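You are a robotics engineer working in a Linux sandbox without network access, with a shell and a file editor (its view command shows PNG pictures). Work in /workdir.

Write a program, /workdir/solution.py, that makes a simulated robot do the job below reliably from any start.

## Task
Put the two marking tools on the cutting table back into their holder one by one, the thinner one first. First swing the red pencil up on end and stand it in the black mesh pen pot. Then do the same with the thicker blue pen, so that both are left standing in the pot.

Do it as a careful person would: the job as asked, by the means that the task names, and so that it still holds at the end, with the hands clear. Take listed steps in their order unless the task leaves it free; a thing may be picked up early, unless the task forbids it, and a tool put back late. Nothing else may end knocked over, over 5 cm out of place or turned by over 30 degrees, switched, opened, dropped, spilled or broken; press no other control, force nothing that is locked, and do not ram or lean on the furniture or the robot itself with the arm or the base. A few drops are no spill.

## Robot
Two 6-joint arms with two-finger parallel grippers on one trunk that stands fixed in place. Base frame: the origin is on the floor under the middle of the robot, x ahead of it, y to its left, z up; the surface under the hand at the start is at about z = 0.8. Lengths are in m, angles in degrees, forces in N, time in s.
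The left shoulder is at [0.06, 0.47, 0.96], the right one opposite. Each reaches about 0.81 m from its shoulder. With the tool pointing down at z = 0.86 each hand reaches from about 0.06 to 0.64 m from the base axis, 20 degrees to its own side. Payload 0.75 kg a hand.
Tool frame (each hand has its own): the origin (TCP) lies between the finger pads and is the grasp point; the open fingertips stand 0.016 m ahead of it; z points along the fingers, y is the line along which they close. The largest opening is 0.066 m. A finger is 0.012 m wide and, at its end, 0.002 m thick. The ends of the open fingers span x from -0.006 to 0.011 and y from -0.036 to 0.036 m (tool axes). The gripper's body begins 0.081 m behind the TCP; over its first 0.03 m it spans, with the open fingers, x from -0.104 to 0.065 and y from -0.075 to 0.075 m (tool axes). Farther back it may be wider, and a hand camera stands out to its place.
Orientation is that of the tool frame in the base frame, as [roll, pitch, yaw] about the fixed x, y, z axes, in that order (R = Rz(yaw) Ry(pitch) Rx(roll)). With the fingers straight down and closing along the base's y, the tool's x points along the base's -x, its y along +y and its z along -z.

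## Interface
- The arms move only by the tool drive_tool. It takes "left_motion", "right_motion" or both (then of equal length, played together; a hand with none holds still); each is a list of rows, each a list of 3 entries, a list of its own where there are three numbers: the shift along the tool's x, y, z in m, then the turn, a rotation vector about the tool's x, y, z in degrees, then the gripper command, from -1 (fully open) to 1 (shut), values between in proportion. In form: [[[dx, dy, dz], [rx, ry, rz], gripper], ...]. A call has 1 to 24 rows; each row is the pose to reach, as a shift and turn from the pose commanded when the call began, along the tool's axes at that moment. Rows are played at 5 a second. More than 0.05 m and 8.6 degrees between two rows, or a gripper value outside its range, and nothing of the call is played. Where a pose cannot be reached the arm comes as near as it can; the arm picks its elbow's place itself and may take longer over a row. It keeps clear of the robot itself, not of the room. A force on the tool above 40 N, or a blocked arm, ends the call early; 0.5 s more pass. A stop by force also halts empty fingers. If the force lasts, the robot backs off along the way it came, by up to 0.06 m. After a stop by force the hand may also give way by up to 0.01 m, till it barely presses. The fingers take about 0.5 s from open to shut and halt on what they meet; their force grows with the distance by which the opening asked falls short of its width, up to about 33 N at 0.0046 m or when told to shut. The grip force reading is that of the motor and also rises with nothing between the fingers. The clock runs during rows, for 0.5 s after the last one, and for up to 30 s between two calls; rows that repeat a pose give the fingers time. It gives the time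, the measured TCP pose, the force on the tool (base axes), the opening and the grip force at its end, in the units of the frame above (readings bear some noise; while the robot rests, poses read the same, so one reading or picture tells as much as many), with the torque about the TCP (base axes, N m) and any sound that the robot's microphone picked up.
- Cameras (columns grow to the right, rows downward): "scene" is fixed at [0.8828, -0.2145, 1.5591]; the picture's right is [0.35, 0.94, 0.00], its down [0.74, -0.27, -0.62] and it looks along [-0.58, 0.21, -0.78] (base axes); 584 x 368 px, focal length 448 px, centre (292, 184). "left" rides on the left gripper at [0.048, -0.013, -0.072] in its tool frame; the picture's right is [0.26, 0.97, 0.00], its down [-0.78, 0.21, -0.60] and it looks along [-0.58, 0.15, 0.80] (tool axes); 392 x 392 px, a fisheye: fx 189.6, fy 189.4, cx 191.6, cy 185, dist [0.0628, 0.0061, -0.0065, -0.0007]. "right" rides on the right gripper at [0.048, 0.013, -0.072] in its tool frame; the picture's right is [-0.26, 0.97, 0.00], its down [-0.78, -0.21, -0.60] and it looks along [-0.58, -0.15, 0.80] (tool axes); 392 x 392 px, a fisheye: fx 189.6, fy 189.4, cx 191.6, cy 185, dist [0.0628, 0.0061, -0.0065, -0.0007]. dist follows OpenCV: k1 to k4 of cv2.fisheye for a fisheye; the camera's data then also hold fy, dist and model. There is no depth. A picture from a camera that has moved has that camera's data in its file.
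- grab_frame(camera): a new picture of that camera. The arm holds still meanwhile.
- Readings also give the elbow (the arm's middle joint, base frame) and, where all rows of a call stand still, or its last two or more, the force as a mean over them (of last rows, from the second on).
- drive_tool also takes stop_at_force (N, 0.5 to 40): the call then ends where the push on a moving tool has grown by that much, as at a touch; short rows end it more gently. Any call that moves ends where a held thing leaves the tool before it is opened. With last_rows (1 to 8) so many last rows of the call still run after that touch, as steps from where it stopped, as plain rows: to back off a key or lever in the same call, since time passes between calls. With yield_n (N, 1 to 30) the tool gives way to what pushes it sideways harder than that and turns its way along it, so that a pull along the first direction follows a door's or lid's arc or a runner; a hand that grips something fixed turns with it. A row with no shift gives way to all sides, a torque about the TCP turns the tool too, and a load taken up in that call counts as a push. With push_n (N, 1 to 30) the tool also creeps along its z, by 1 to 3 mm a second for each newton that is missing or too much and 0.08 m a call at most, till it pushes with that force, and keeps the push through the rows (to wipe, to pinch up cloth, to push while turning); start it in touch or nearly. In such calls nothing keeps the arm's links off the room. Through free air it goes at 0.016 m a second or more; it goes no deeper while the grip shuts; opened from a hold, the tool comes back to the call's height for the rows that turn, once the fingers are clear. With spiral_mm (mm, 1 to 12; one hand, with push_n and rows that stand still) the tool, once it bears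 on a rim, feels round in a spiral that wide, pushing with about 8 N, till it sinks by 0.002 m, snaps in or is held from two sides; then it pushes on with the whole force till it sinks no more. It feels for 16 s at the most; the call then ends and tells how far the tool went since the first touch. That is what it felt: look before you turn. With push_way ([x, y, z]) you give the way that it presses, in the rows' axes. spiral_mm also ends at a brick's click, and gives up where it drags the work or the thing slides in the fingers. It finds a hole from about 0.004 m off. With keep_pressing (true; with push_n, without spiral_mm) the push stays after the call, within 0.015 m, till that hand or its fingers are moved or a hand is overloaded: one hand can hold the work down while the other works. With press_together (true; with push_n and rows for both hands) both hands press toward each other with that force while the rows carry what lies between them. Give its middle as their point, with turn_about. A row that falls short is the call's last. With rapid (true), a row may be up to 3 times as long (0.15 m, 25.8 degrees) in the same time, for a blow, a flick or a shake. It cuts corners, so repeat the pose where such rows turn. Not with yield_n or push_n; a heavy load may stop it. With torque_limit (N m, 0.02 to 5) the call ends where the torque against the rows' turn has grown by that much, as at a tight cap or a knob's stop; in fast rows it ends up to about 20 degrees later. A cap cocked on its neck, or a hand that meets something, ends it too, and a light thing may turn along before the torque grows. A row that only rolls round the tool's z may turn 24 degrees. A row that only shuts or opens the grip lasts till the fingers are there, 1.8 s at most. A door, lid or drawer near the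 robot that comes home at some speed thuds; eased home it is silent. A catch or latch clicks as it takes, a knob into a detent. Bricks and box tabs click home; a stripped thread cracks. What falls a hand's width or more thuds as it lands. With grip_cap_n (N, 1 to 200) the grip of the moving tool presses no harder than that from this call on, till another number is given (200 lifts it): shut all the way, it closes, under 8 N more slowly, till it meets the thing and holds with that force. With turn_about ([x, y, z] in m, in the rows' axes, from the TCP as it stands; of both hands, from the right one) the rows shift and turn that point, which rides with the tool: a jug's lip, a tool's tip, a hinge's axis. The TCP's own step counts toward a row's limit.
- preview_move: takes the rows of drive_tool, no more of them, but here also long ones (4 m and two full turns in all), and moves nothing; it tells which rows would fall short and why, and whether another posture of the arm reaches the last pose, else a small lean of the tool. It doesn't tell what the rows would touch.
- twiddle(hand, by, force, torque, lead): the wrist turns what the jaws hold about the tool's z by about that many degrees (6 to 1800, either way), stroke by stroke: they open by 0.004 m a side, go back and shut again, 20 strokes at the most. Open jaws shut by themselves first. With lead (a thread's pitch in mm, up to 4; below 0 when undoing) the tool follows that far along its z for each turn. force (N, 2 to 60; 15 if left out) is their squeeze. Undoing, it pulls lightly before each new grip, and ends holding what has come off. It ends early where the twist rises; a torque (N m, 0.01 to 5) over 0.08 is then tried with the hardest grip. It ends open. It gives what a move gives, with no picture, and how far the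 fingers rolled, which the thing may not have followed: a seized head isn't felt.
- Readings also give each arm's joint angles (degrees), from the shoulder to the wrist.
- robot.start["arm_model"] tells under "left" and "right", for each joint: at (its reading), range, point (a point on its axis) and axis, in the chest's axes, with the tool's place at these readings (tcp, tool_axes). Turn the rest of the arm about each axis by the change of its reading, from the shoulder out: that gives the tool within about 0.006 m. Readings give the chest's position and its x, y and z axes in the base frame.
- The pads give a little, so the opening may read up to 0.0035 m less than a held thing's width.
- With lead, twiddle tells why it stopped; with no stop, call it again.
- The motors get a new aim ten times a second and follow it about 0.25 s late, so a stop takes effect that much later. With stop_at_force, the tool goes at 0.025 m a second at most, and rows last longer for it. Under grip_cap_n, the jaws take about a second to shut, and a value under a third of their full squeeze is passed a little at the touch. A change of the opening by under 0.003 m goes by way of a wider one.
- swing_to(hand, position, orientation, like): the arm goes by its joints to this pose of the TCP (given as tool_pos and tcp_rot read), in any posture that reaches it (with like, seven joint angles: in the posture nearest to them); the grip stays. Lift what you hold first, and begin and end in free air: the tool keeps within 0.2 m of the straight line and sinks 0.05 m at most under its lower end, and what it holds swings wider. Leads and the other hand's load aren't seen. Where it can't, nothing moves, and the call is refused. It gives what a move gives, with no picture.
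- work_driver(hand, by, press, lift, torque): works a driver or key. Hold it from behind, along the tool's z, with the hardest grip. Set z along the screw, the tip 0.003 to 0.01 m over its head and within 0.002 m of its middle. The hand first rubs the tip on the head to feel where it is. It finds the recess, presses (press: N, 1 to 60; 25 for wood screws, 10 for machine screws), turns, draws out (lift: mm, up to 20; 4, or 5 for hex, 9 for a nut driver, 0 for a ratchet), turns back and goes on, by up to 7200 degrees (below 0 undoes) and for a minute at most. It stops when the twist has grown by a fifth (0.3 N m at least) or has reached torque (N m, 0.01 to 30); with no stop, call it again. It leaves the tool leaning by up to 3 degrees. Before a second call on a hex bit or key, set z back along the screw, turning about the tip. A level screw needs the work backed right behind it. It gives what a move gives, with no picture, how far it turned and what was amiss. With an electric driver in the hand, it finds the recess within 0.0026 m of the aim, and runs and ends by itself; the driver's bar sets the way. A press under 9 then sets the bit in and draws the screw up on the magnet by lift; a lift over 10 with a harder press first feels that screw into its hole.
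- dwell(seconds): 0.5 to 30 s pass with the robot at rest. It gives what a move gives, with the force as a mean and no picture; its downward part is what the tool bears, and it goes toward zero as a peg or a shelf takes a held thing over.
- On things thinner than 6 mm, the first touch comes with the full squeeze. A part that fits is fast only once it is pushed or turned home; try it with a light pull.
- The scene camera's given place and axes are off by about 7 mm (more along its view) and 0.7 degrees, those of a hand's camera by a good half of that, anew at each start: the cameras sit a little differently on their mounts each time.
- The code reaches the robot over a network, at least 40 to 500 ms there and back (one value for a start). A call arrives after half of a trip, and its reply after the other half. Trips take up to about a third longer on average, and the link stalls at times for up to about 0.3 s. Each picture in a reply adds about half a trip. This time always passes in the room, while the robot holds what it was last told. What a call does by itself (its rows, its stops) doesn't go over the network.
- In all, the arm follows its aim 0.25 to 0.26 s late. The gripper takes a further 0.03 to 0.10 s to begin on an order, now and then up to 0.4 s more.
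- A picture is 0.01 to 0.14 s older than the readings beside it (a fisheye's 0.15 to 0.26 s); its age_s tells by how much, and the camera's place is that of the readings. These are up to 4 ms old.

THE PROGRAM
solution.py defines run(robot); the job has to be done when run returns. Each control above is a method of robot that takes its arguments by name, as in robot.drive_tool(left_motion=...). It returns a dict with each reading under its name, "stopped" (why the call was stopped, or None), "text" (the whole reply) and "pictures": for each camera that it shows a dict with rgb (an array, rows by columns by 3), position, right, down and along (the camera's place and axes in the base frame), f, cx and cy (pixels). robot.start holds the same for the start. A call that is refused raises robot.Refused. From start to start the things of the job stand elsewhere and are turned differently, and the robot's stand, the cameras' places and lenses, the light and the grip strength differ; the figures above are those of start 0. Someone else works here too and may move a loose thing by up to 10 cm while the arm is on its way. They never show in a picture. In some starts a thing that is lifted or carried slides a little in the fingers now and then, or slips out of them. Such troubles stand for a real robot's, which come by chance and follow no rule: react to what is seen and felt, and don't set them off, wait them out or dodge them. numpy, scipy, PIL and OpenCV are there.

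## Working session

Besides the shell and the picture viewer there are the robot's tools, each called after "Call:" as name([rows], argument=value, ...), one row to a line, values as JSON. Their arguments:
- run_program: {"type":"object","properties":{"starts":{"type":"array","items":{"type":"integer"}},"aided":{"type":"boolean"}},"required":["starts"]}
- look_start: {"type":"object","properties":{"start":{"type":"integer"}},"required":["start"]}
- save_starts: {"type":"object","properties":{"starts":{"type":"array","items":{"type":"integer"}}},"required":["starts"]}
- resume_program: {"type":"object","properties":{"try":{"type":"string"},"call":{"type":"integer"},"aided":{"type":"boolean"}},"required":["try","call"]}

Start 0 reads:
time: 0.0
left_tool_pos: [0.3785, 0.1774, 0.9895]
left_tcp_rot: [179.5, -0.6, 179.9]
left_force: [0.6, -0.3, 0.6]
left_torque: [-0.01, -0.01, 0.03]
left_opening: 0.066
left_finger_force: 0.1
left_joint angles: [42.6, 15.7, 0.0, 82.7, 0.1, 82.5, 42.4]
left_elbow: [0.1619, 0.376, 1.233]
right_tool_pos: [0.3163, -0.1593, 1.0636]
right_tcp_rot: [-179.5, -0.5, -179.9]
right_force: [0.2, 0.5, 0.4]
right_torque: [0.01, -0.03, 0.04]
right_opening: 0.066
right_finger_force: 0.0
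right_joint angles: [50.5, 9.0, 0.0, 77.8, 0.0, 93.9, 50.4]
right_elbow: [0.1269, -0.388, 1.2469]
chest position: [-0.0003, -0.0001, 0.9598]
chest axes: [[1.0, -0.0002, 0.0], [0.0002, 1.0, 0.0], [0.0, 0.0, 1.0]]
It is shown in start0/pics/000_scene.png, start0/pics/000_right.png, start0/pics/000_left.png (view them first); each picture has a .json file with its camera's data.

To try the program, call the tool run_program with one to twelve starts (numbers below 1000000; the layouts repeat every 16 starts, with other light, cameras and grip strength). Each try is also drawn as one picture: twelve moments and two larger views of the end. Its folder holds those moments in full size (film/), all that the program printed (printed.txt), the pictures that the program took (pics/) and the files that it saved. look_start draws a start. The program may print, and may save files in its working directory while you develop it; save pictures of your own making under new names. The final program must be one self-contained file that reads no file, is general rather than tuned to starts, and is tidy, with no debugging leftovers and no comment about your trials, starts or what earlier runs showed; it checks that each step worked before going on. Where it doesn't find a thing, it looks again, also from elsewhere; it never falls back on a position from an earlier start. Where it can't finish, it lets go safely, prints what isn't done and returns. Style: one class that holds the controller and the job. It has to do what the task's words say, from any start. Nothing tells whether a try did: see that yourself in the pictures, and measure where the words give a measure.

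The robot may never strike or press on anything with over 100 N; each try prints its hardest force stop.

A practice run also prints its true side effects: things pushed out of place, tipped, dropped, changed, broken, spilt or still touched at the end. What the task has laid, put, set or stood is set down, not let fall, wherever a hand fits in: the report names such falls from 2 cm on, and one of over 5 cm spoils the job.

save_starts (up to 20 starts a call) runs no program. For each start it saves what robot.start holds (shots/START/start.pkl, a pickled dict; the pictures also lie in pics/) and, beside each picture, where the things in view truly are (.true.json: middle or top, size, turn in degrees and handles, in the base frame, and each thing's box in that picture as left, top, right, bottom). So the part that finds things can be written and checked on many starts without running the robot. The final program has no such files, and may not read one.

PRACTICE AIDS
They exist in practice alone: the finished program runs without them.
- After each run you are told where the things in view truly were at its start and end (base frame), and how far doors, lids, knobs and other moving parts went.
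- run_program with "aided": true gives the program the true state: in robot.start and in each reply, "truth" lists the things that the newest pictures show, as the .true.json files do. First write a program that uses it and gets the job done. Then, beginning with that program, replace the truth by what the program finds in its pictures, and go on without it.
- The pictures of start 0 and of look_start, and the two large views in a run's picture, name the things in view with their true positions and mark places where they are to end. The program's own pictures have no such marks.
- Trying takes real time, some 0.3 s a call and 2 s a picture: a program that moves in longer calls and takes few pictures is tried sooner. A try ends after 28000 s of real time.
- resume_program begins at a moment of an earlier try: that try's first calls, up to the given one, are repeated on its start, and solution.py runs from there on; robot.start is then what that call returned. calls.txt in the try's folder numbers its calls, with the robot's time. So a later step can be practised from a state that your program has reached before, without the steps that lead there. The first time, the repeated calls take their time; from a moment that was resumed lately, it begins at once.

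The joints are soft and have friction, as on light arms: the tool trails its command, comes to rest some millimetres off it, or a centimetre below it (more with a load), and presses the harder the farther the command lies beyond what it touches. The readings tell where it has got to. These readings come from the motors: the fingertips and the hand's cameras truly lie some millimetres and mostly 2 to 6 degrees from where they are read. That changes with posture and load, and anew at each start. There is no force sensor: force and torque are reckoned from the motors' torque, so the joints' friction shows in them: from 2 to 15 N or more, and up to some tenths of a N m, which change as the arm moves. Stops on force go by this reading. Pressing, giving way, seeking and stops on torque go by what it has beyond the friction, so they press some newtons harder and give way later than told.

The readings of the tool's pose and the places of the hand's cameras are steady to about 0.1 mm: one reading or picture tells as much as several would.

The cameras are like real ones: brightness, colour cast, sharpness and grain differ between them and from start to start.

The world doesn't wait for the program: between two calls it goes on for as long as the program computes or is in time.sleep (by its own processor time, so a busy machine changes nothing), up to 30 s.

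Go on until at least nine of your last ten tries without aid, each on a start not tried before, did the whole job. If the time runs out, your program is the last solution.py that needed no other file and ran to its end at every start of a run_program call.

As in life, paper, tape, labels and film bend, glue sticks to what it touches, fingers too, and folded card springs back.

```bash
cd /workdir; ls -laR . | head -50; for f in start0/pics/*.json; do echo $f; cat $f; echo; done; python3 -c "import cv2, scipy, numpy; print(cv2.__version__, scipy.__version__, numpy.__version__)"; nproc; free -g
```

```text
.:
total 16
drwxr-xr-x  4 agent agent 4096 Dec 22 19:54 .
drwxr-xr-x 22 root  root  4096 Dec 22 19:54 ..
drwxr-xr-x  2 agent agent 4096 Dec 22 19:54 pics
drwxr-xr-x  3 agent agent 4096 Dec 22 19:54 start0

./pics:
total 8
drwxr-xr-x 2 agent agent 4096 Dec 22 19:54 .
drwxr-xr-x 4 agent agent 4096 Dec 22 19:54 ..

./start0:
total 12
drwxr-xr-x 3 agent agent 4096 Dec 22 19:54 .
drwxr-xr-x 4 agent agent 4096 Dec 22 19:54 ..
drwxr-xr-x 2 agent agent 4096 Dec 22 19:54 pics

./start0/pics:
total 792
drwxr-xr-x 2 agent agent   4096 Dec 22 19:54 .
drwxr-xr-x 3 agent agent   4096 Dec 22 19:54 ..
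-rw-r--r-- 1 agent agent    274 Jan  1  1970 000_left.json
-rw-r--r-- 1 agent agent 207341 Jan  1  1970 000_left.png
-rw-r--r-- 1 agent agent    278 Jan  1  1970 000_right.json
-rw-r--r-- 1 agent agent 239731 Jan  1  1970 000_right.png
-rw-r--r-- 1 agent agent    198 Jan  1  1970 000_scene.json
-rw-r--r-- 1 agent agent 336598 Jan  1  1970 000_scene.png
start0/pics/000_left.json
{"position": [0.3305, 0.1637, 1.0621], "right": [-0.2535, 0.9672, 0.011], "down": [0.7835, 0.1987, 0.5889], "along": [0.5674, 0.1579, -0.8082], "f": 189.6, "cx": 191.6, "cy": 185.0, "fy": 189.4, "dist": [0.0628, 0.0061, -0.0065, -0.0007], "model": "fisheye", "age_s": 0.181}
start0/pics/000_right.json
{"position": [0.2681, -0.1456, 1.1373], "right": [0.2557, 0.9667, -0.0116], "down": [0.7814, -0.1996, 0.5914], "along": [0.5693, -0.1602, -0.8063], "f": 189.6, "cx": 191.6, "cy": 185.0, "fy": 189.4, "dist": [0.0628, 0.0061, -0.0065, -0.0007], "model": "fisheye", "age_s": 0.201}
start0/pics/000_scene.json
{"position": [0.8828, -0.2145, 1.5591], "right": [0.3455, 0.9384, 0.0], "down": [0.7366, -0.2712, -0.6196], "along": [-0.5814, 0.2141, -0.7849], "f": 447.5, "cx": 292.0, "cy": 184.0, "age_s": 0.027}
4.12.0 1.16.1 2.3.5
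2
               total        used        free      shared  buff/cache   available
Mem:               3           0           3           0           0           3
Swap:              0           0           0
```

View /workdir/start0/pics/000_scene.png

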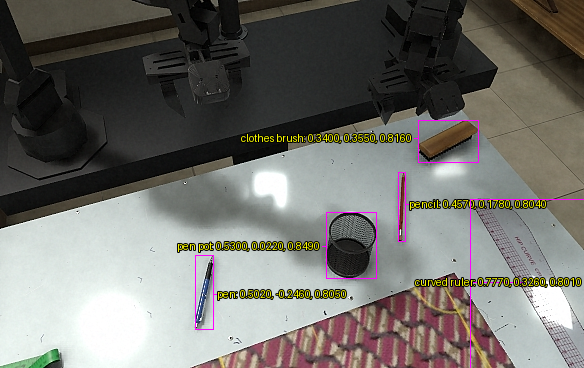

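View /workdir/start0/pics/000_right.png

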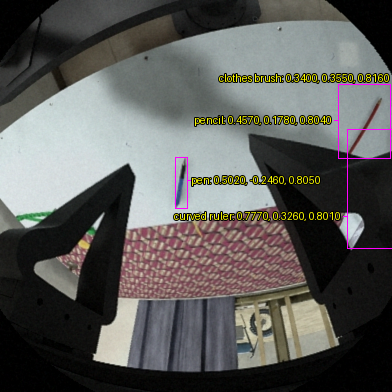

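View /workdir/start0/pics/000_left.png

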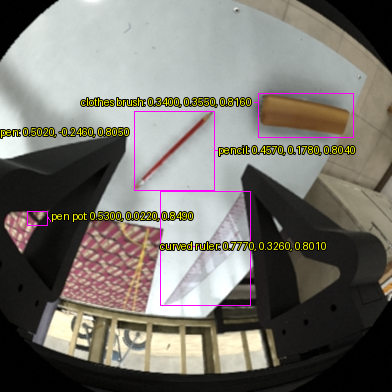

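Call:
save_starts(starts=[0,1,2,3,4,5,6,7,8,9,10,11,12,13,14,15])

```text
shots/0: start.pkl, pics/000_scene.true.json, pics/000_right.true.json, pics/000_left.true.json
shots/1: start.pkl, pics/000_scene.true.json, pics/000_right.true.json, pics/000_left.true.json
shots/2: start.pkl, pics/000_scene.true.json, pics/000_right.true.json, pics/000_left.true.json
shots/3: start.pkl, pics/000_scene.true.json, pics/000_right.true.json, pics/000_left.true.json
shots/4: start.pkl, pics/000_scene.true.json, pics/000_right.true.json, pics/000_left.true.json
shots/5: start.pkl, pics/000_scene.true.json, pics/000_right.true.json, pics/000_left.true.json
shots/6: start.pkl, pics/000_scene.true.json, pics/000_right.true.json, pics/000_left.true.json
shots/7: start.pkl, pics/000_scene.true.json, pics/000_right.true.json, pics/000_left.true.json
shots/8: start.pkl, pics/000_scene.true.json, pics/000_right.true.json, pics/000_left.true.json
shots/9: start.pkl, pics/000_scene.true.json, pics/000_right.true.json, pics/000_left.true.json
shots/10: start.pkl, pics/000_scene.true.json, pics/000_right.true.json, pics/000_left.true.json
shots/11: start.pkl, pics/000_scene.true.json, pics/000_right.true.json, pics/000_left.true.json
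shots/12: start.pkl, pics/000_scene.true.json, pics/000_right.true.json, pics/000_left.true.json
shots/13: start.pkl, pics/000_scene.true.json, pics/000_right.true.json, pics/000_left.true.json
shots/14: start.pkl, pics/000_scene.true.json, pics/000_right.true.json, pics/000_left.true.json
shots/15: start.pkl, pics/000_scene.true.json, pics/000_right.true.json, pics/000_left.true.json
```

```bash
cd /workdir; ls shots/0 shots/0/pics; cat shots/0/pics/000_scene.true.json; echo; python3 -c "
import pickle,numpy as np
s=pickle.load(open('shots/0/start.pkl','rb'))
for k,v in s.items():
    if k=='pictures':
        for c,p in v.items(): print(c,{a:(b if a!='rgb' else b.shape) for a,b in p.items()})
    else: print(k,':',v)
"
python3 -c "
import cv2,numpy as np
for g in range(4):
    ims=[cv2.imread(f'shots/{i}/pics/000_scene.png') for i in range(4*g,4*g+4)]
    m=np.vstack([np.hstack(ims[:2]),np.hstack(ims[2:])])
    cv2.imwrite(f'/tmp/m{g}.png',m)
"
```

```text
shots/0:
pics
start.pkl

shots/0/pics:
000_left.json
000_left.png
000_left.true.json
000_right.json
000_right.png
000_right.true.json
000_scene.json
000_scene.png
000_scene.true.json
{"time_s": 0.0, "things": [{"name": "pencil", "centre": [0.457, 0.178, 0.804], "size": [0.172, 0.008, 0.008], "yaw": 149.0, "tilt": 0, "foot_top_z": [0.8, 0.808], "box": [398, 172, 405, 241]}, {"name": "pen", "centre": [0.502, -0.246, 0.805], "size": [0.142, 0.012, 0.01], "yaw": 155.0, "tilt": 0, "foot_top_z": [0.8, 0.81], "box": [195, 255, 213, 329]}, {"name": "clothes brush", "centre": [0.34, 0.355, 0.816], "size": [0.15, 0.042, 0.032], "yaw": -78.0, "tilt": 0, "foot_top_z": [0.8, 0.832], "box": [418, 120, 478, 162]}, {"name": "pen pot", "centre": [0.53, 0.022, 0.849], "size": [0.08, 0.08, 0.098], "yaw": 161.0, "tilt": 0, "foot_top_z":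 [0.8, 0.898], "box": [326, 212, 376, 278]}, {"name": "curved ruler", "centre": [0.777, 0.326, 0.801], "size": [0.082, 0.56, 0.002], "yaw": -97.0, "tilt": 0, "foot_top_z": [0.8, 0.802], "box": [470, 199, 584, 368]}]}
stopped : None
text : time: 0.0
left_tool_pos: [0.3785, 0.1774, 0.9895]
left_tcp_rot: [179.5, -0.6, 179.9]
left_force: [0.6, -0.3, 0.6]
left_torque: [-0.01, -0.01, 0.03]
left_opening: 0.066
left_finger_force: 0.1
left_joint angles: [42.6, 15.7, 0.0, 82.7, 0.1, 82.5, 42.4]
left_elbow: [0.1619, 0.376, 1.233]
right_tool_pos: [0.3163, -0.1593, 1.0636]
right_tcp_rot: [-179.5, -0.5, -179.9]
right_force: [0.2, 0.5, 0.4]
right_torque: [0.01, -0.03, 0.04]
right_opening: 0.066
right_finger_force: 0.0
right_joint angles: [50.5, 9.0, 0.0, 77.8, 0.0, 93.9, 50.4]
right_elbow: [0.1269, -0.388, 1.2469]
chest position: [-0.0003, -0.0001, 0.9598]
chest axes: [[1.0, -0.0002, 0.0], [0.0002, 1.0, 0.0], [0.0, 0.0, 1.0]]
time : 0.0
left_tool_pos : [0.3785, 0.1774, 0.9895]
left_tcp_rot : [179.5, -0.6, 179.9]
left_force : [0.6, -0.3, 0.6]
left_torque : [-0.01, -0.01, 0.03]
left_opening : 0.066
left_finger_force : 0.1
left_joint angles : [42.6, 15.7, 0.0, 82.7, 0.1, 82.5, 42.4]
left_elbow : [0.1619, 0.376, 1.233]
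right_tool_pos : [0.3163, -0.1593, 1.0636]
right_tcp_rot : [-179.5, -0.5, -179.9]
right_force : [0.2, 0.5, 0.4]
right_torque : [0.01, -0.03, 0.04]
right_opening : 0.066
right_finger_force : 0.0
right_joint angles : [50.5, 9.0, 0.0, 77.8, 0.0, 93.9, 50.4]
right_elbow : [0.1269, -0.388, 1.2469]
chest position : [-0.0003, -0.0001, 0.9598]
chest axes : [[1.0, -0.0002, 0.0], [0.0002, 1.0, 0.0], [0.0, 0.0, 1.0]]
scene {'position': array([ 0.8828, -0.2145,  1.5591]), 'right': array([0.3455, 0.9384, 0.    ]), 'down': array([ 0.7366, -0.2712, -0.6196]), 'along': array([-0.5814,  0.2141, -0.7849]), 'f': 447.5, 'cx': 292.0, 'cy': 184.0, 'age_s': 0.027, 'rgb': (368, 584, 3)}
right {'position': array([ 0.2681, -0.1456,  1.1373]), 'right': array([ 0.2557,  0.9667, -0.0116]), 'down': array([ 0.7814, -0.1996,  0.5914]), 'along': array([ 0.5693, -0.1602, -0.8063]), 'f': 189.6, 'cx': 191.6, 'cy': 185.0, 'fy': 189.4, 'dist': array([ 0.0628,  0.0061, -0.0065, -0.0007]), 'model': 'fisheye', 'age_s': 0.201, 'rgb': (392, 392, 3)}
left {'position': array([0.3305, 0.1637, 1.0621]), 'right': array([-0.2535,  0.9672,  0.011 ]), 'down': array([0.7835, 0.1987, 0.5889]), 'along': array([ 0.5674,  0.1579, -0.8082]), 'f': 189.6, 'cx': 191.6, 'cy': 185.0, 'fy': 189.4, 'dist': array([ 0.0628,  0.0061, -0.0065, -0.0007]), 'model': 'fisheye', 'age_s': 0.181, 'rgb': (392, 392, 3)}
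arm_model : {'left': {'at': [42.57, 15.7, 0.0, 82.66, 0.1, 82.46, 42.43], 'range': [[-175.0, 175.0], [-104.0, 70.0], [0.0, 0.0], [2.0, 178.0], [-175.0, 175.0], [-105.0, 126.0], [-175.0, 175.0]], 'point': [[0.06, 0.47, -0.048], [0.06, 0.47, 0.0], [0.06, 0.47, 0.0], [0.162, 0.3763, 0.2727], [0.3077, 0.2424, 0.2436], [0.3806, 0.1755, 0.2291], [0.3794, 0.1764, 0.1244]], 'axis': [[0.0, 0.0, -1.0], [0.6765, 0.7364, 0.0], [0.0, 0.0, 0.0], [0.6765, 0.7364, 0.0], [-0.7286, 0.6693, 0.1453], [0.6763, 0.7366, -0.0018], [0.0117, -0.0083, 0.9999]], 'slides': [False, False, False, False, False, False, False], 'tcp': [0.3783, 0.1771, 0.0294], 'tool_axes': [[-0.9999, 0.0013, 0.0109], [0.0014, 1.0, 0.0082], [-0.0109, 0.0083, -0.9999]]}, 'right': {'at': [50.48, 9.02, 0.0, 77.82, 0.04, 93.91, 50.36], 'range': [[-175.0, 175.0], [-104.0, 70.0], [0.0, 0.0], [2.0, 178.0], [-175.0, 175.0], [-105.0, 126.0], [-175.0, 175.0]], 'point': [[0.06, -0.47, -0.0481], [0.06, -0.47, 0.0], [0.06, -0.47, 0.0], [0.1274, -0.3884, 0.287], [0.2544, -0.2343, 0.298], [0.318, -0.1573, 0.3035], [0.3171, -0.1583, 0.1988]], 'axis': [[0.0, 0.0, 1.0], [-0.7714, 0.6364, 0.0], [0.0, 0.0, 0.0], [-0.7714, 0.6364, 0.0], [0.6354, 0.7702, 0.0552], [-0.7714, 0.6364, 0.0006], [-0.0087, -0.0096, -0.9999]], 'slides': [False, False, False, False, False, False, False], 'tcp': [0.3163, -0.1592, 0.1038], 'tool_axes': [[-1.0, -0.0012, 0.008], [-0.0013, 1.0, -0.0096], [-0.0079, -0.0096, -0.9999]]}}
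```

View /tmp/m0.png

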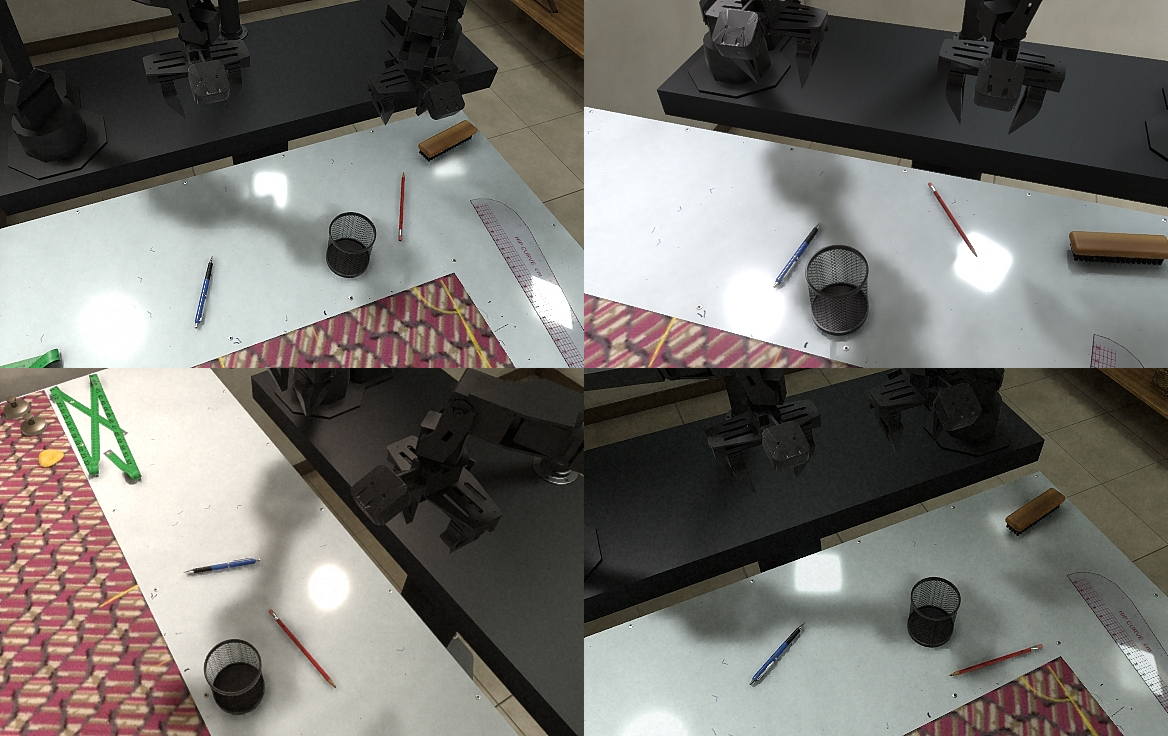

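View /tmp/m1.png

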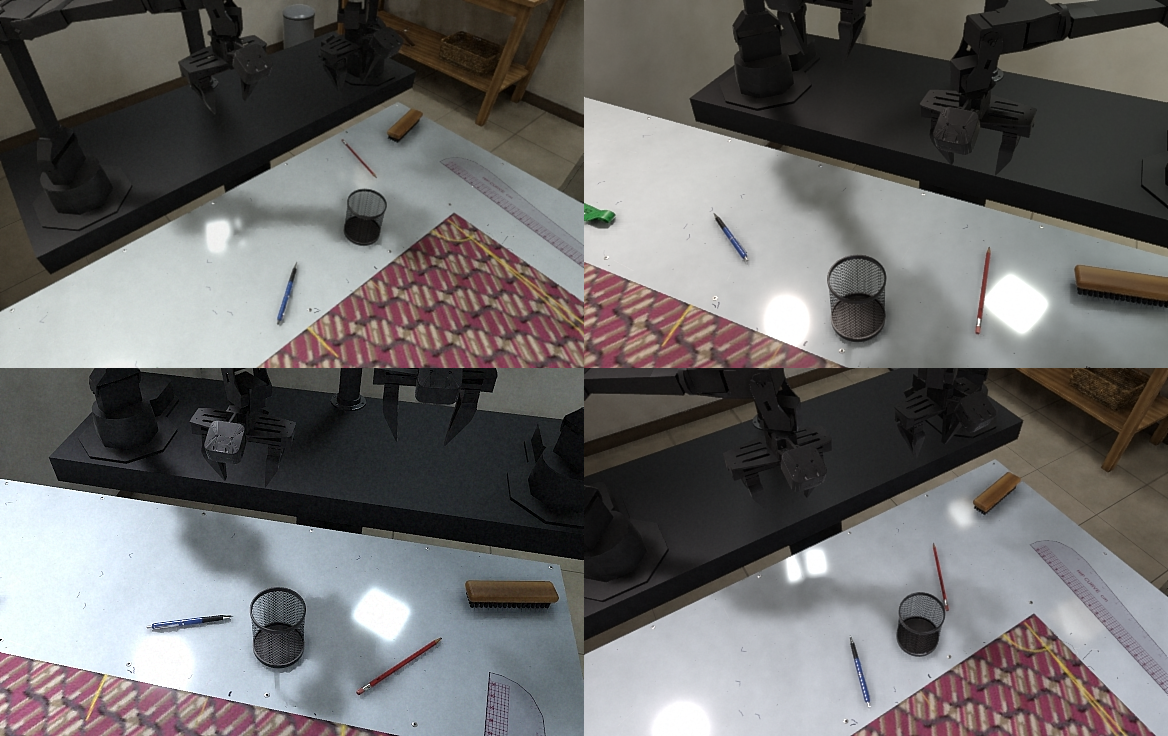

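View /tmp/m2.png

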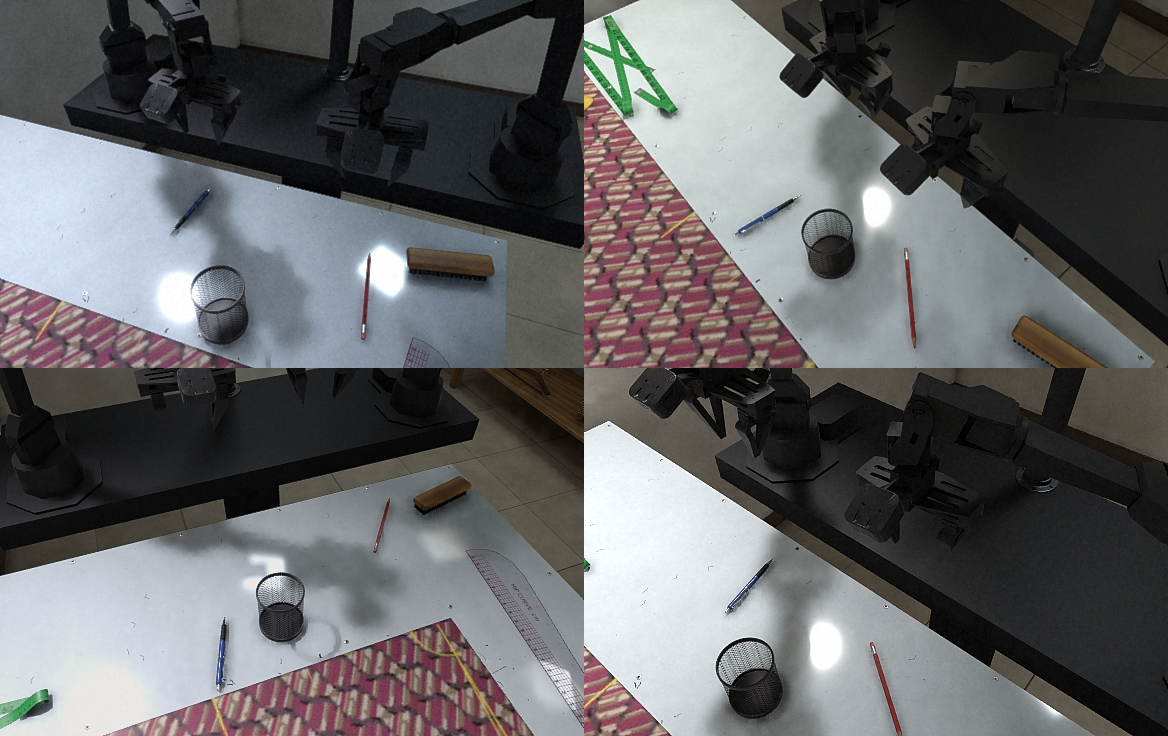

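View /tmp/m3.png

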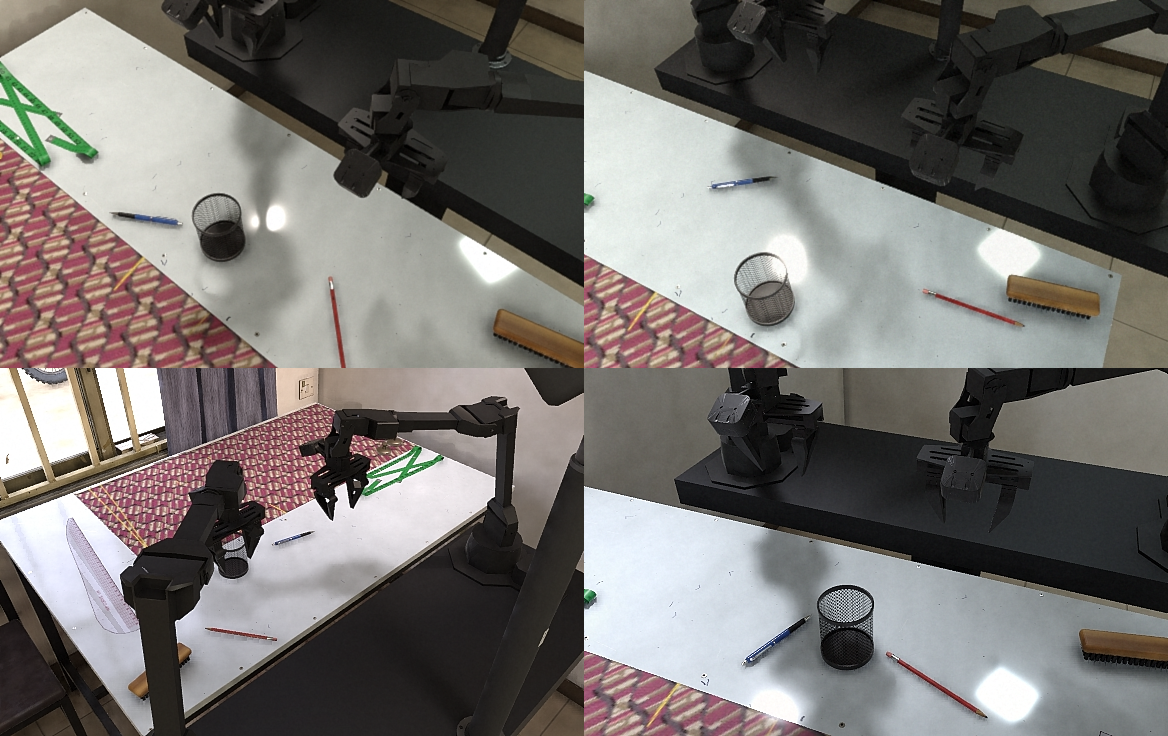

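```bash
cd /workdir; python3 -c "
import pickle,json,numpy as np
for i in range(16):
    s=pickle.load(open(f'shots/{i}/start.pkl','rb'))
    T={}
    for c in ['scene','left','right']:
        for t in json.load(open(f'shots/{i}/pics/000_{c}.true.json'))['things']: T[t['name']]=t
    print(i,' | '.join(f\"{n} {T[n]['centre']} {T[n]['yaw']}\" for n in ['pencil','pen','pen pot','clothes brush'] if n in T))
    print('    ',[T[n]['size'] for n in ['pencil','pen','pen pot']],s['left_tool_pos'],s['right_tool_pos'],s['pictures']['scene']['position'],s['pictures']['scene']['f'], s['chest position'], s['arm_model']['left']['point'][1])
print(set(T))
"
python3 -c "
import cv2,numpy as np
for g in range(2):
    rows=[]
    for r in range(4):
        ims=[cv2.imread(f'shots/{i}/pics/000_{c}.png') for i in range(8*g+2*r,8*g+2*r+2) for c in ['left','right']]
        rows.append(np.hstack(ims))
    cv2.imwrite(f'/tmp/h{g}.png',np.vstack(rows))
"
```

```text
0 pencil [0.457, 0.178, 0.804] 149.0 | pen [0.502, -0.246, 0.805] 155.0 | pen pot [0.53, 0.022, 0.849] 161.0 | clothes brush [0.34, 0.355, 0.816] -78.0
     [[0.172, 0.008, 0.008], [0.142, 0.012, 0.01], [0.08, 0.08, 0.098]] [0.3785, 0.1774, 0.9895] [0.3163, -0.1593, 1.0636] [ 0.8828 -0.2145  1.5591] 447.5 [-0.0003, -0.0001, 0.9598] [0.06, 0.47, 0.0]
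1 pencil [0.335, 0.044, 0.804] 36.0 | pen [0.474, -0.172, 0.805] 170.0 | pen pot [0.551, -0.081, 0.849] -17.0 | clothes brush [0.34, 0.305, 0.816] -78.0
     [[0.172, 0.008, 0.008], [0.142, 0.012, 0.01], [0.08, 0.08, 0.098]] [0.3469, 0.0723, 1.0167] [0.3546, -0.2226, 1.042] [0.9058 0.0681 1.4319] 505.5 [-0.0001, -0.0, 0.9602] [0.06, 0.47, 0.0]
2 pencil [0.436, 0.053, 0.804] 97.0 | pen [0.477, -0.158, 0.805] -20.0 | pen pot [0.556, 0.063, 0.849] 31.0 | clothes brush [0.34, 0.405, 0.816] -78.0
     [[0.172, 0.008, 0.008], [0.142, 0.012, 0.01], [0.08, 0.08, 0.098]] [0.275, 0.0926, 1.0553] [0.3091, -0.1737, 1.1033] [0.6073 0.3359 1.5512] 477.4 [0.0001, 0.0, 0.9599] [0.06, 0.47, 0.0]
3 pencil [0.584, 0.193, 0.804] -98.0 | pen [0.409, -0.135, 0.805] 120.0 | pen pot [0.477, 0.123, 0.849] 135.0 | clothes brush [0.34, 0.455, 0.816] -78.0
     [[0.172, 0.008, 0.008], [0.142, 0.012, 0.01], [0.08, 0.08, 0.098]] [0.3162, 0.1613, 1.0894] [0.2832, -0.0648, 1.0735] [ 0.8302 -0.174   1.5786] 505.5 [0.0001, 0.0001, 0.96] [0.06, 0.47, 0.0]
4 pencil [0.347, 0.159, 0.804] -13.0 | pen [0.546, -0.235, 0.805] 127.0 | pen pot [0.529, -0.013, 0.849] -48.0 | clothes brush [0.34, 0.355, 0.816] -78.0
     [[0.172, 0.008, 0.008], [0.142, 0.012, 0.01], [0.08, 0.08, 0.098]] [0.3372, 0.1095, 1.0518] [0.3072, -0.1768, 1.0992] [ 0.8553 -0.453   1.4771] 383.3 [-0.0001, 0.0, 0.96] [0.06, 0.47, 0.0]
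5 pencil [0.418, 0.154, 0.804] -172.0 | pen [0.482, -0.28, 0.805] -121.0 | pen pot [0.546, -0.006, 0.849] -75.0 | clothes brush [0.34, 0.355, 0.816] -78.0
     [[0.172, 0.008, 0.008], [0.142, 0.012, 0.01], [0.08, 0.08, 0.098]] [0.3441, 0.0848, 0.9887] [0.3121, -0.1674, 1.0999] [0.9431 0.1873 1.4372] 505.5 [0.0, 0.0, 0.9599] [0.06, 0.47, 0.0]
6 pencil [0.512, 0.184, 0.804] 137.0 | pen [0.507, -0.159, 0.805] 112.0 | pen pot [0.518, -0.008, 0.849] 131.0 | clothes brush [0.34, 0.355, 0.816] -78.0
     [[0.172, 0.008, 0.008], [0.142, 0.012, 0.01], [0.08, 0.08, 0.098]] [0.3173, 0.1587, 1.0932] [0.3377, -0.105, 0.9894] [0.958  0.1062 1.4831] 505.5 [0.0003, 0.0004, 0.9598] [0.06, 0.47, 0.0]
7 pencil [0.451, 0.094, 0.804] 152.0 | pen [0.536, -0.159, 0.805] 163.0 | pen pot [0.54, -0.031, 0.849] 179.0 | clothes brush [0.34, 0.355, 0.816] -78.0
     [[0.172, 0.008, 0.008], [0.142, 0.012, 0.01], [0.08, 0.08, 0.098]] [0.33, 0.1301, 1.0533] [0.3185, -0.1539, 1.0664] [ 0.8037 -0.3026  1.5337] 421.2 [0.0001, 0.0, 0.9601] [0.06, 0.47, 0.0]
8 pencil [0.44, 0.23, 0.804] -171.0 | pen [0.37, -0.147, 0.805] -6.0 | pen pot [0.569, 0.021, 0.849] -111.0 | clothes brush [0.34, 0.355, 0.816] -78.0
     [[0.172, 0.008, 0.008], [0.142, 0.012, 0.01], [0.08, 0.08, 0.098]] [0.3731, 0.1881, 1.0134] [0.3364, -0.1091, 0.9901] [0.9026 0.2522 1.4783] 461.8 [-0.0, 0.0, 0.9599] [0.06, 0.47, 0.0]
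9 pencil [0.439, 0.131, 0.804] 51.0 | pen [0.527, -0.152, 0.805] 176.0 | pen pot [0.493, -0.009, 0.849] 131.0 | clothes brush [0.34, 0.355, 0.816] -78.0
     [[0.172, 0.008, 0.008], [0.142, 0.012, 0.01], [0.08, 0.08, 0.098]] [0.3398, 0.0984, 0.9887] [0.3326, -0.1207, 0.9897] [0.6907 0.3429 1.5881] 505.5 [-0.0001, -0.0001, 0.9598] [0.06, 0.47, 0.0]
10 pencil [0.416, 0.191, 0.804] 142.0 | pen [0.6, -0.216, 0.805] 161.0 | pen pot [0.578, -0.1, 0.849] -95.0 | clothes brush [0.39, 0.355, 0.816] -78.0
     [[0.172, 0.008, 0.008], [0.142, 0.012, 0.01], [0.08, 0.08, 0.098]] [0.2757, 0.0898, 1.058] [0.3158, -0.1597, 1.0738] [ 1.0023 -0.2327  1.5074] 448.1 [-0.0, -0.0, 0.9601] [0.06, 0.47, 0.0]
11 pencil [0.368, 0.042, 0.804] 54.0 | pen [0.363, -0.278, 0.805] -168.0 | pen pot [0.501, -0.109, 0.849] 75.0 | clothes brush [0.34, 0.305, 0.816] -78.0
     [[0.172, 0.008, 0.008], [0.142, 0.012, 0.01], [0.08, 0.08, 0.098]] [0.2894, 0.0255, 1.0639] [0.3329, -0.2532, 1.1194] [0.6725 0.2624 1.5202] 505.5 [-0.0, 0.0, 0.9601] [0.06, 0.47, 0.0]
12 pencil [0.514, 0.089, 0.804] 44.0 | pen [0.568, -0.308, 0.805] -61.0 | pen pot [0.515, -0.163, 0.849] -23.0 | clothes brush [0.34, 0.355, 0.816] -78.0
     [[0.172, 0.008, 0.008], [0.142, 0.012, 0.01], [0.08, 0.08, 0.098]] [0.3518, 0.041, 0.9882] [0.3248, -0.2638, 1.0807] [0.7838 0.2178 1.602 ] 505.5 [0.0, 0.0001, 0.9601] [0.06, 0.47, 0.0]
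13 pencil [0.411, 0.292, 0.804] 95.0 | pen [0.358, -0.214, 0.805] 128.0 | pen pot [0.555, -0.014, 0.849] 170.0 | clothes brush [0.34, 0.405, 0.816] -78.0
     [[0.172, 0.008, 0.008], [0.142, 0.012, 0.01], [0.08, 0.08, 0.098]] [0.3617, 0.2098, 1.0498] [0.2697, -0.1073, 1.077] [0.8335 0.324  1.5738] 505.5 [0.0001, 0.0001, 0.9598] [0.06, 0.47, 0.0]
14 pencil [0.319, 0.158, 0.804] 36.0 | pen [0.509, -0.18, 0.805] -104.0 | pen pot [0.521, 0.03, 0.849] -32.0 | clothes brush [0.34, 0.355, 0.816] -78.0
     [[0.172, 0.008, 0.008], [0.142, 0.012, 0.01], [0.08, 0.08, 0.098]] [0.3213, 0.1485, 1.0284] [0.2709, -0.1045, 1.0629] [-0.347   0.5888  1.6871] 505.5 [0.0, -0.0, 0.96] [0.06, 0.47, 0.0]
15 pencil [0.497, 0.091, 0.804] 70.0 | pen [0.5, -0.157, 0.805] 159.0 | pen pot [0.48, -0.05, 0.849] -90.0 | clothes brush [0.34, 0.355, 0.816] -78.0
     [[0.172, 0.008, 0.008], [0.142, 0.012, 0.01], [0.08, 0.08, 0.098]] [0.3437, 0.0838, 0.9887] [0.3655, -0.2035, 1.0316] [0.9673 0.1709 1.3911] 505.5 [0.0001, 0.0, 0.96] [0.06, 0.47, 0.0]
{'pen pot', 'pencil', 'pen', 'clothes brush'}
```

View /tmp/h0.png

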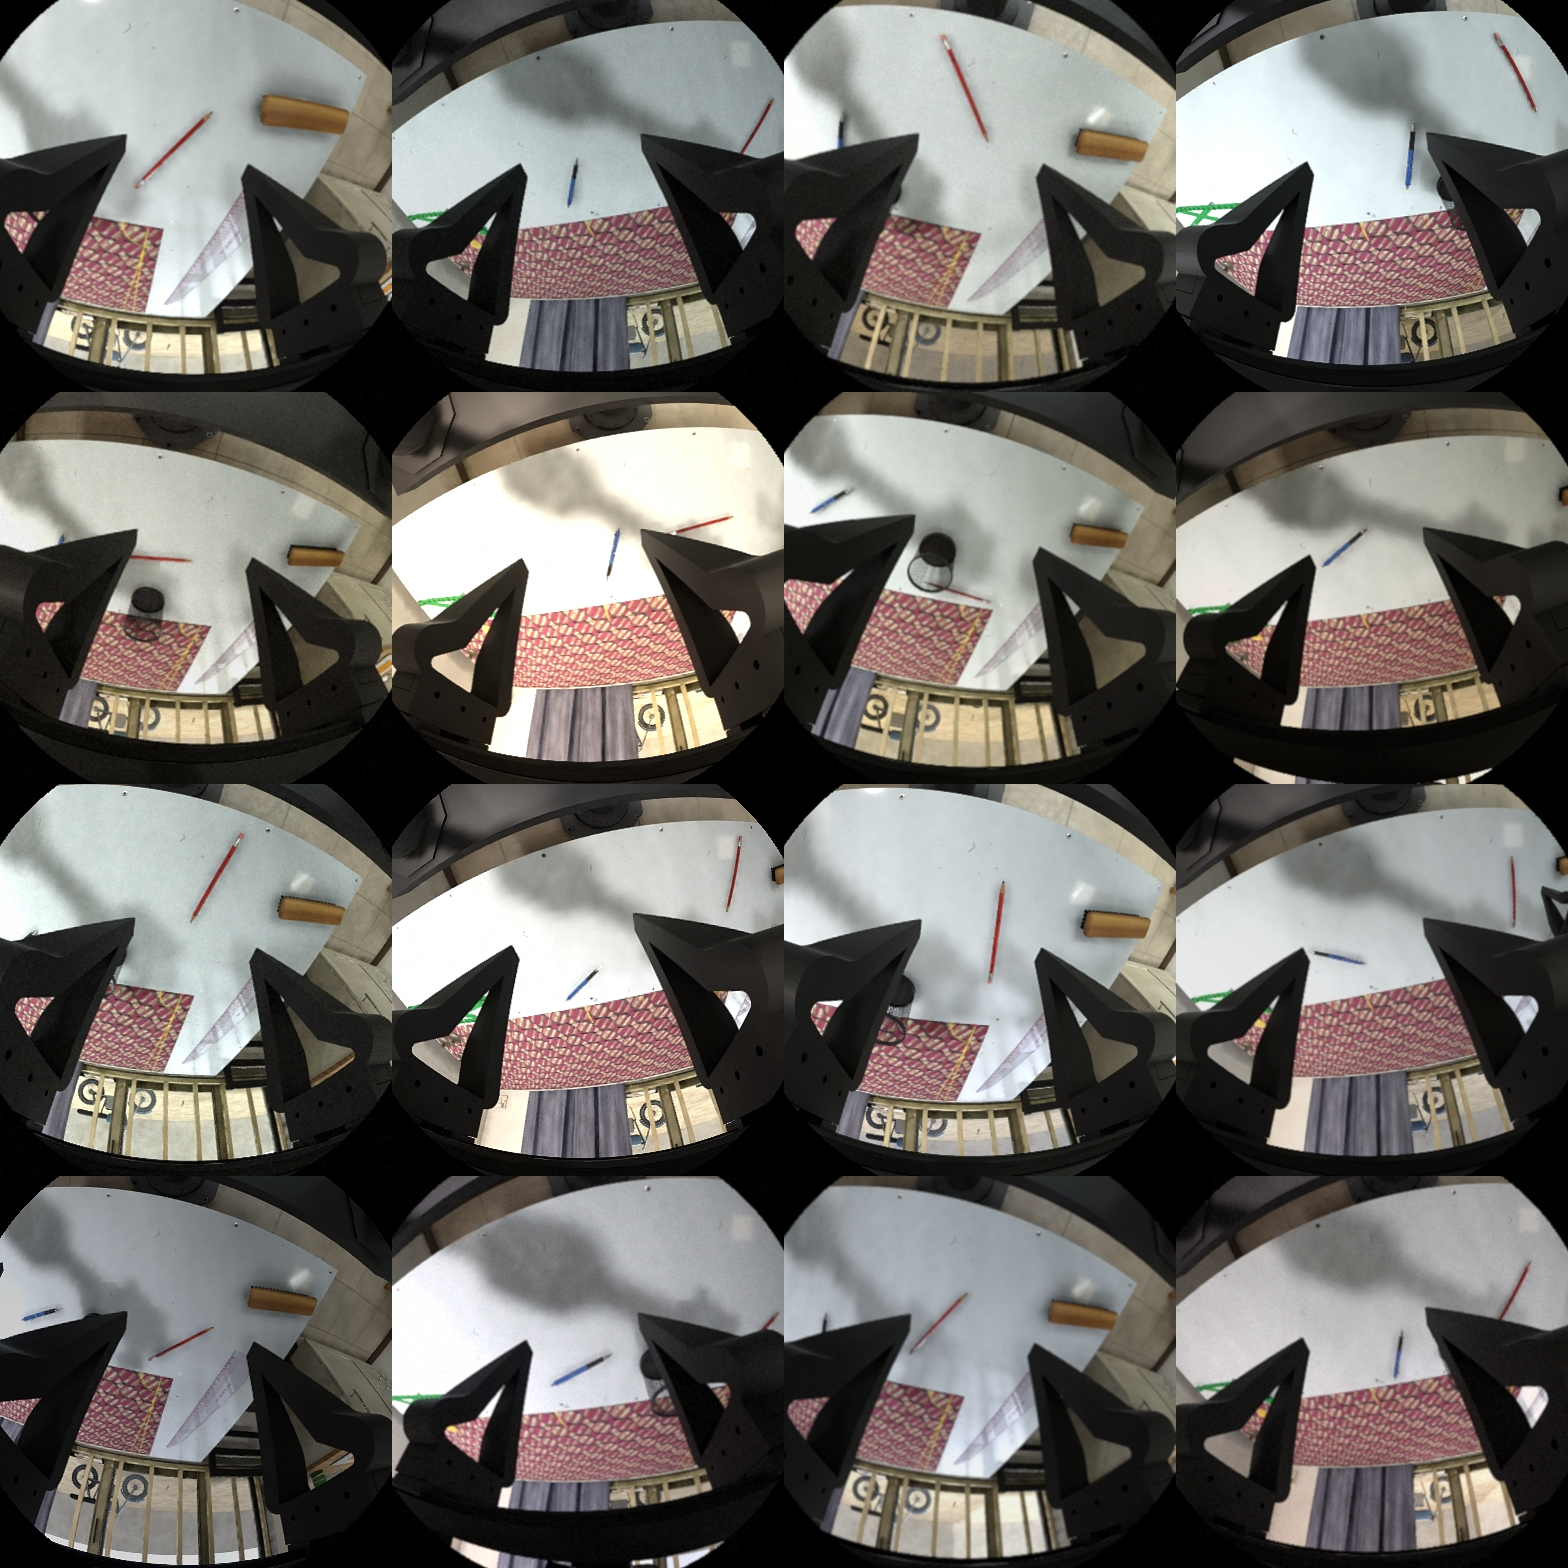

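```bash
mkdir -p /workdir/dev; cd /workdir; cat > dev/k0.py <<'E'
import pickle,numpy as np
from scipy.spatial.transform import Rotation as Ro
np.set_printoptions(precision=4,suppress=True,linewidth=150)
for i in (0,5):
  s=pickle.load(open(f'shots/{i}/start.pkl','rb'))
  for h in ('left','right'):
    m=s['arm_model'][h]
    T=np.eye(4); print(i,h)
    for j in range(7):
        p=np.array(m['point'][j]);a=np.array(m['axis'][j])
        print(j,T[:3,:3]@p+T[:3,3],T[:3,:3]@a)
        R=Ro.from_rotvec(a*np.radians(0-m['at'][j])).as_matrix()
        E=np.eye(4);E[:3,:3]=R;E[:3,3]=p-R@p
        T=T@E
    print(T[:3,:3]@m['tcp']+T[:3,3]); print(T[:3,:3]@np.array(m['tool_axes']).T)
E
python3 dev/k0.py
python3 -c "
import cv2,numpy as np
def crop(i,x0,y0,w,h,s):
    return cv2.resize(cv2.imread(f'shots/{i}/pics/000_scene.png')[y0:y0+h,x0:x0+w],None,fx=s,fy=s,interpolation=cv2.INTER_CUBIC)
a=crop(15,140,200,280,165,4); b=crop(14,130,30,280,165,4)
cv2.imwrite('/tmp/a.png',np.vstack([a,(255*(b/255)**0.6).astype('uint8')]))
"
```

```text
0 left
0 [ 0.06   0.47  -0.048] [ 0.  0. -1.]
1 [ 0.06  0.47 -0.  ] [0. 1. 0.]
2 [ 0.06  0.47 -0.  ] [0. 0. 0.]
3 [0.1195 0.47   0.3   ] [ 0.  1. -0.]
4 [0.1196 0.47   0.5   ] [ 0. -0. -1.]
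5 [0.1195 0.47   0.6   ] [ 0.0001  1.     -0.    ]
6 [0.1195 0.4701 0.7047] [ 0. -0. -1.]
[0.1195 0.47   0.7997]
[[ 1.      0.001  -0.0008]
 [-0.001   1.      0.    ]
 [ 0.0008  0.0001  1.    ]]
0 right
0 [ 0.06   -0.47   -0.0481] [0. 0. 1.]
1 [ 0.06 -0.47  0.  ] [0. 1. 0.]
2 [ 0.06 -0.47  0.  ] [0. 0. 0.]
3 [ 0.1195 -0.4701  0.3   ] [ 0.  1. -0.]
4 [ 0.1195 -0.47    0.5   ] [-0.0001  0.      1.    ]
5 [ 0.1196 -0.47    0.6001] [0.0001 1.     0.    ]
6 [ 0.1195 -0.47    0.7048] [-0.0002 -0.      1.    ]
[ 0.1195 -0.47    0.7998]
[[ 1.     -0.0007 -0.001 ]
 [ 0.0007  1.     -0.    ]
 [ 0.001   0.      1.    ]]
5 left
0 [ 0.06   0.47  -0.048] [ 0.  0. -1.]
1 [0.06 0.47 0.  ] [0. 1. 0.]
2 [0.06 0.47 0.  ] [0. 0. 0.]
3 [0.1195 0.47   0.3001] [0. 1. 0.]
4 [0.1195 0.47   0.5001] [-0.0001  0.     -1.    ]
5 [0.1196 0.47   0.6   ] [-0.  1. -0.]
6 [0.1196 0.47   0.7047] [-0.0002 -0.     -1.    ]
[0.1196 0.47   0.7997]
[[ 1.      0.0007 -0.0006]
 [-0.0007  1.      0.    ]
 [ 0.0006 -0.      1.    ]]
5 right
0 [ 0.06   -0.47   -0.0481] [0. 0. 1.]
1 [ 0.06 -0.47  0.  ] [0. 1. 0.]
2 [ 0.06 -0.47  0.  ] [0. 0. 0.]
3 [ 0.1196 -0.47    0.3   ] [0. 1. 0.]
4 [ 0.1195 -0.47    0.4999] [-0.      0.0001  1.    ]
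5 [ 0.1195 -0.4699  0.5999] [ 0.0001  1.     -0.0001]
6 [ 0.1195 -0.47    0.7047] [0.0001 0.0001 1.    ]
[ 0.1195 -0.47    0.7997]
[[ 1.     -0.0007 -0.0007]
 [ 0.0007  1.      0.    ]
 [ 0.0007 -0.      1.    ]]
```

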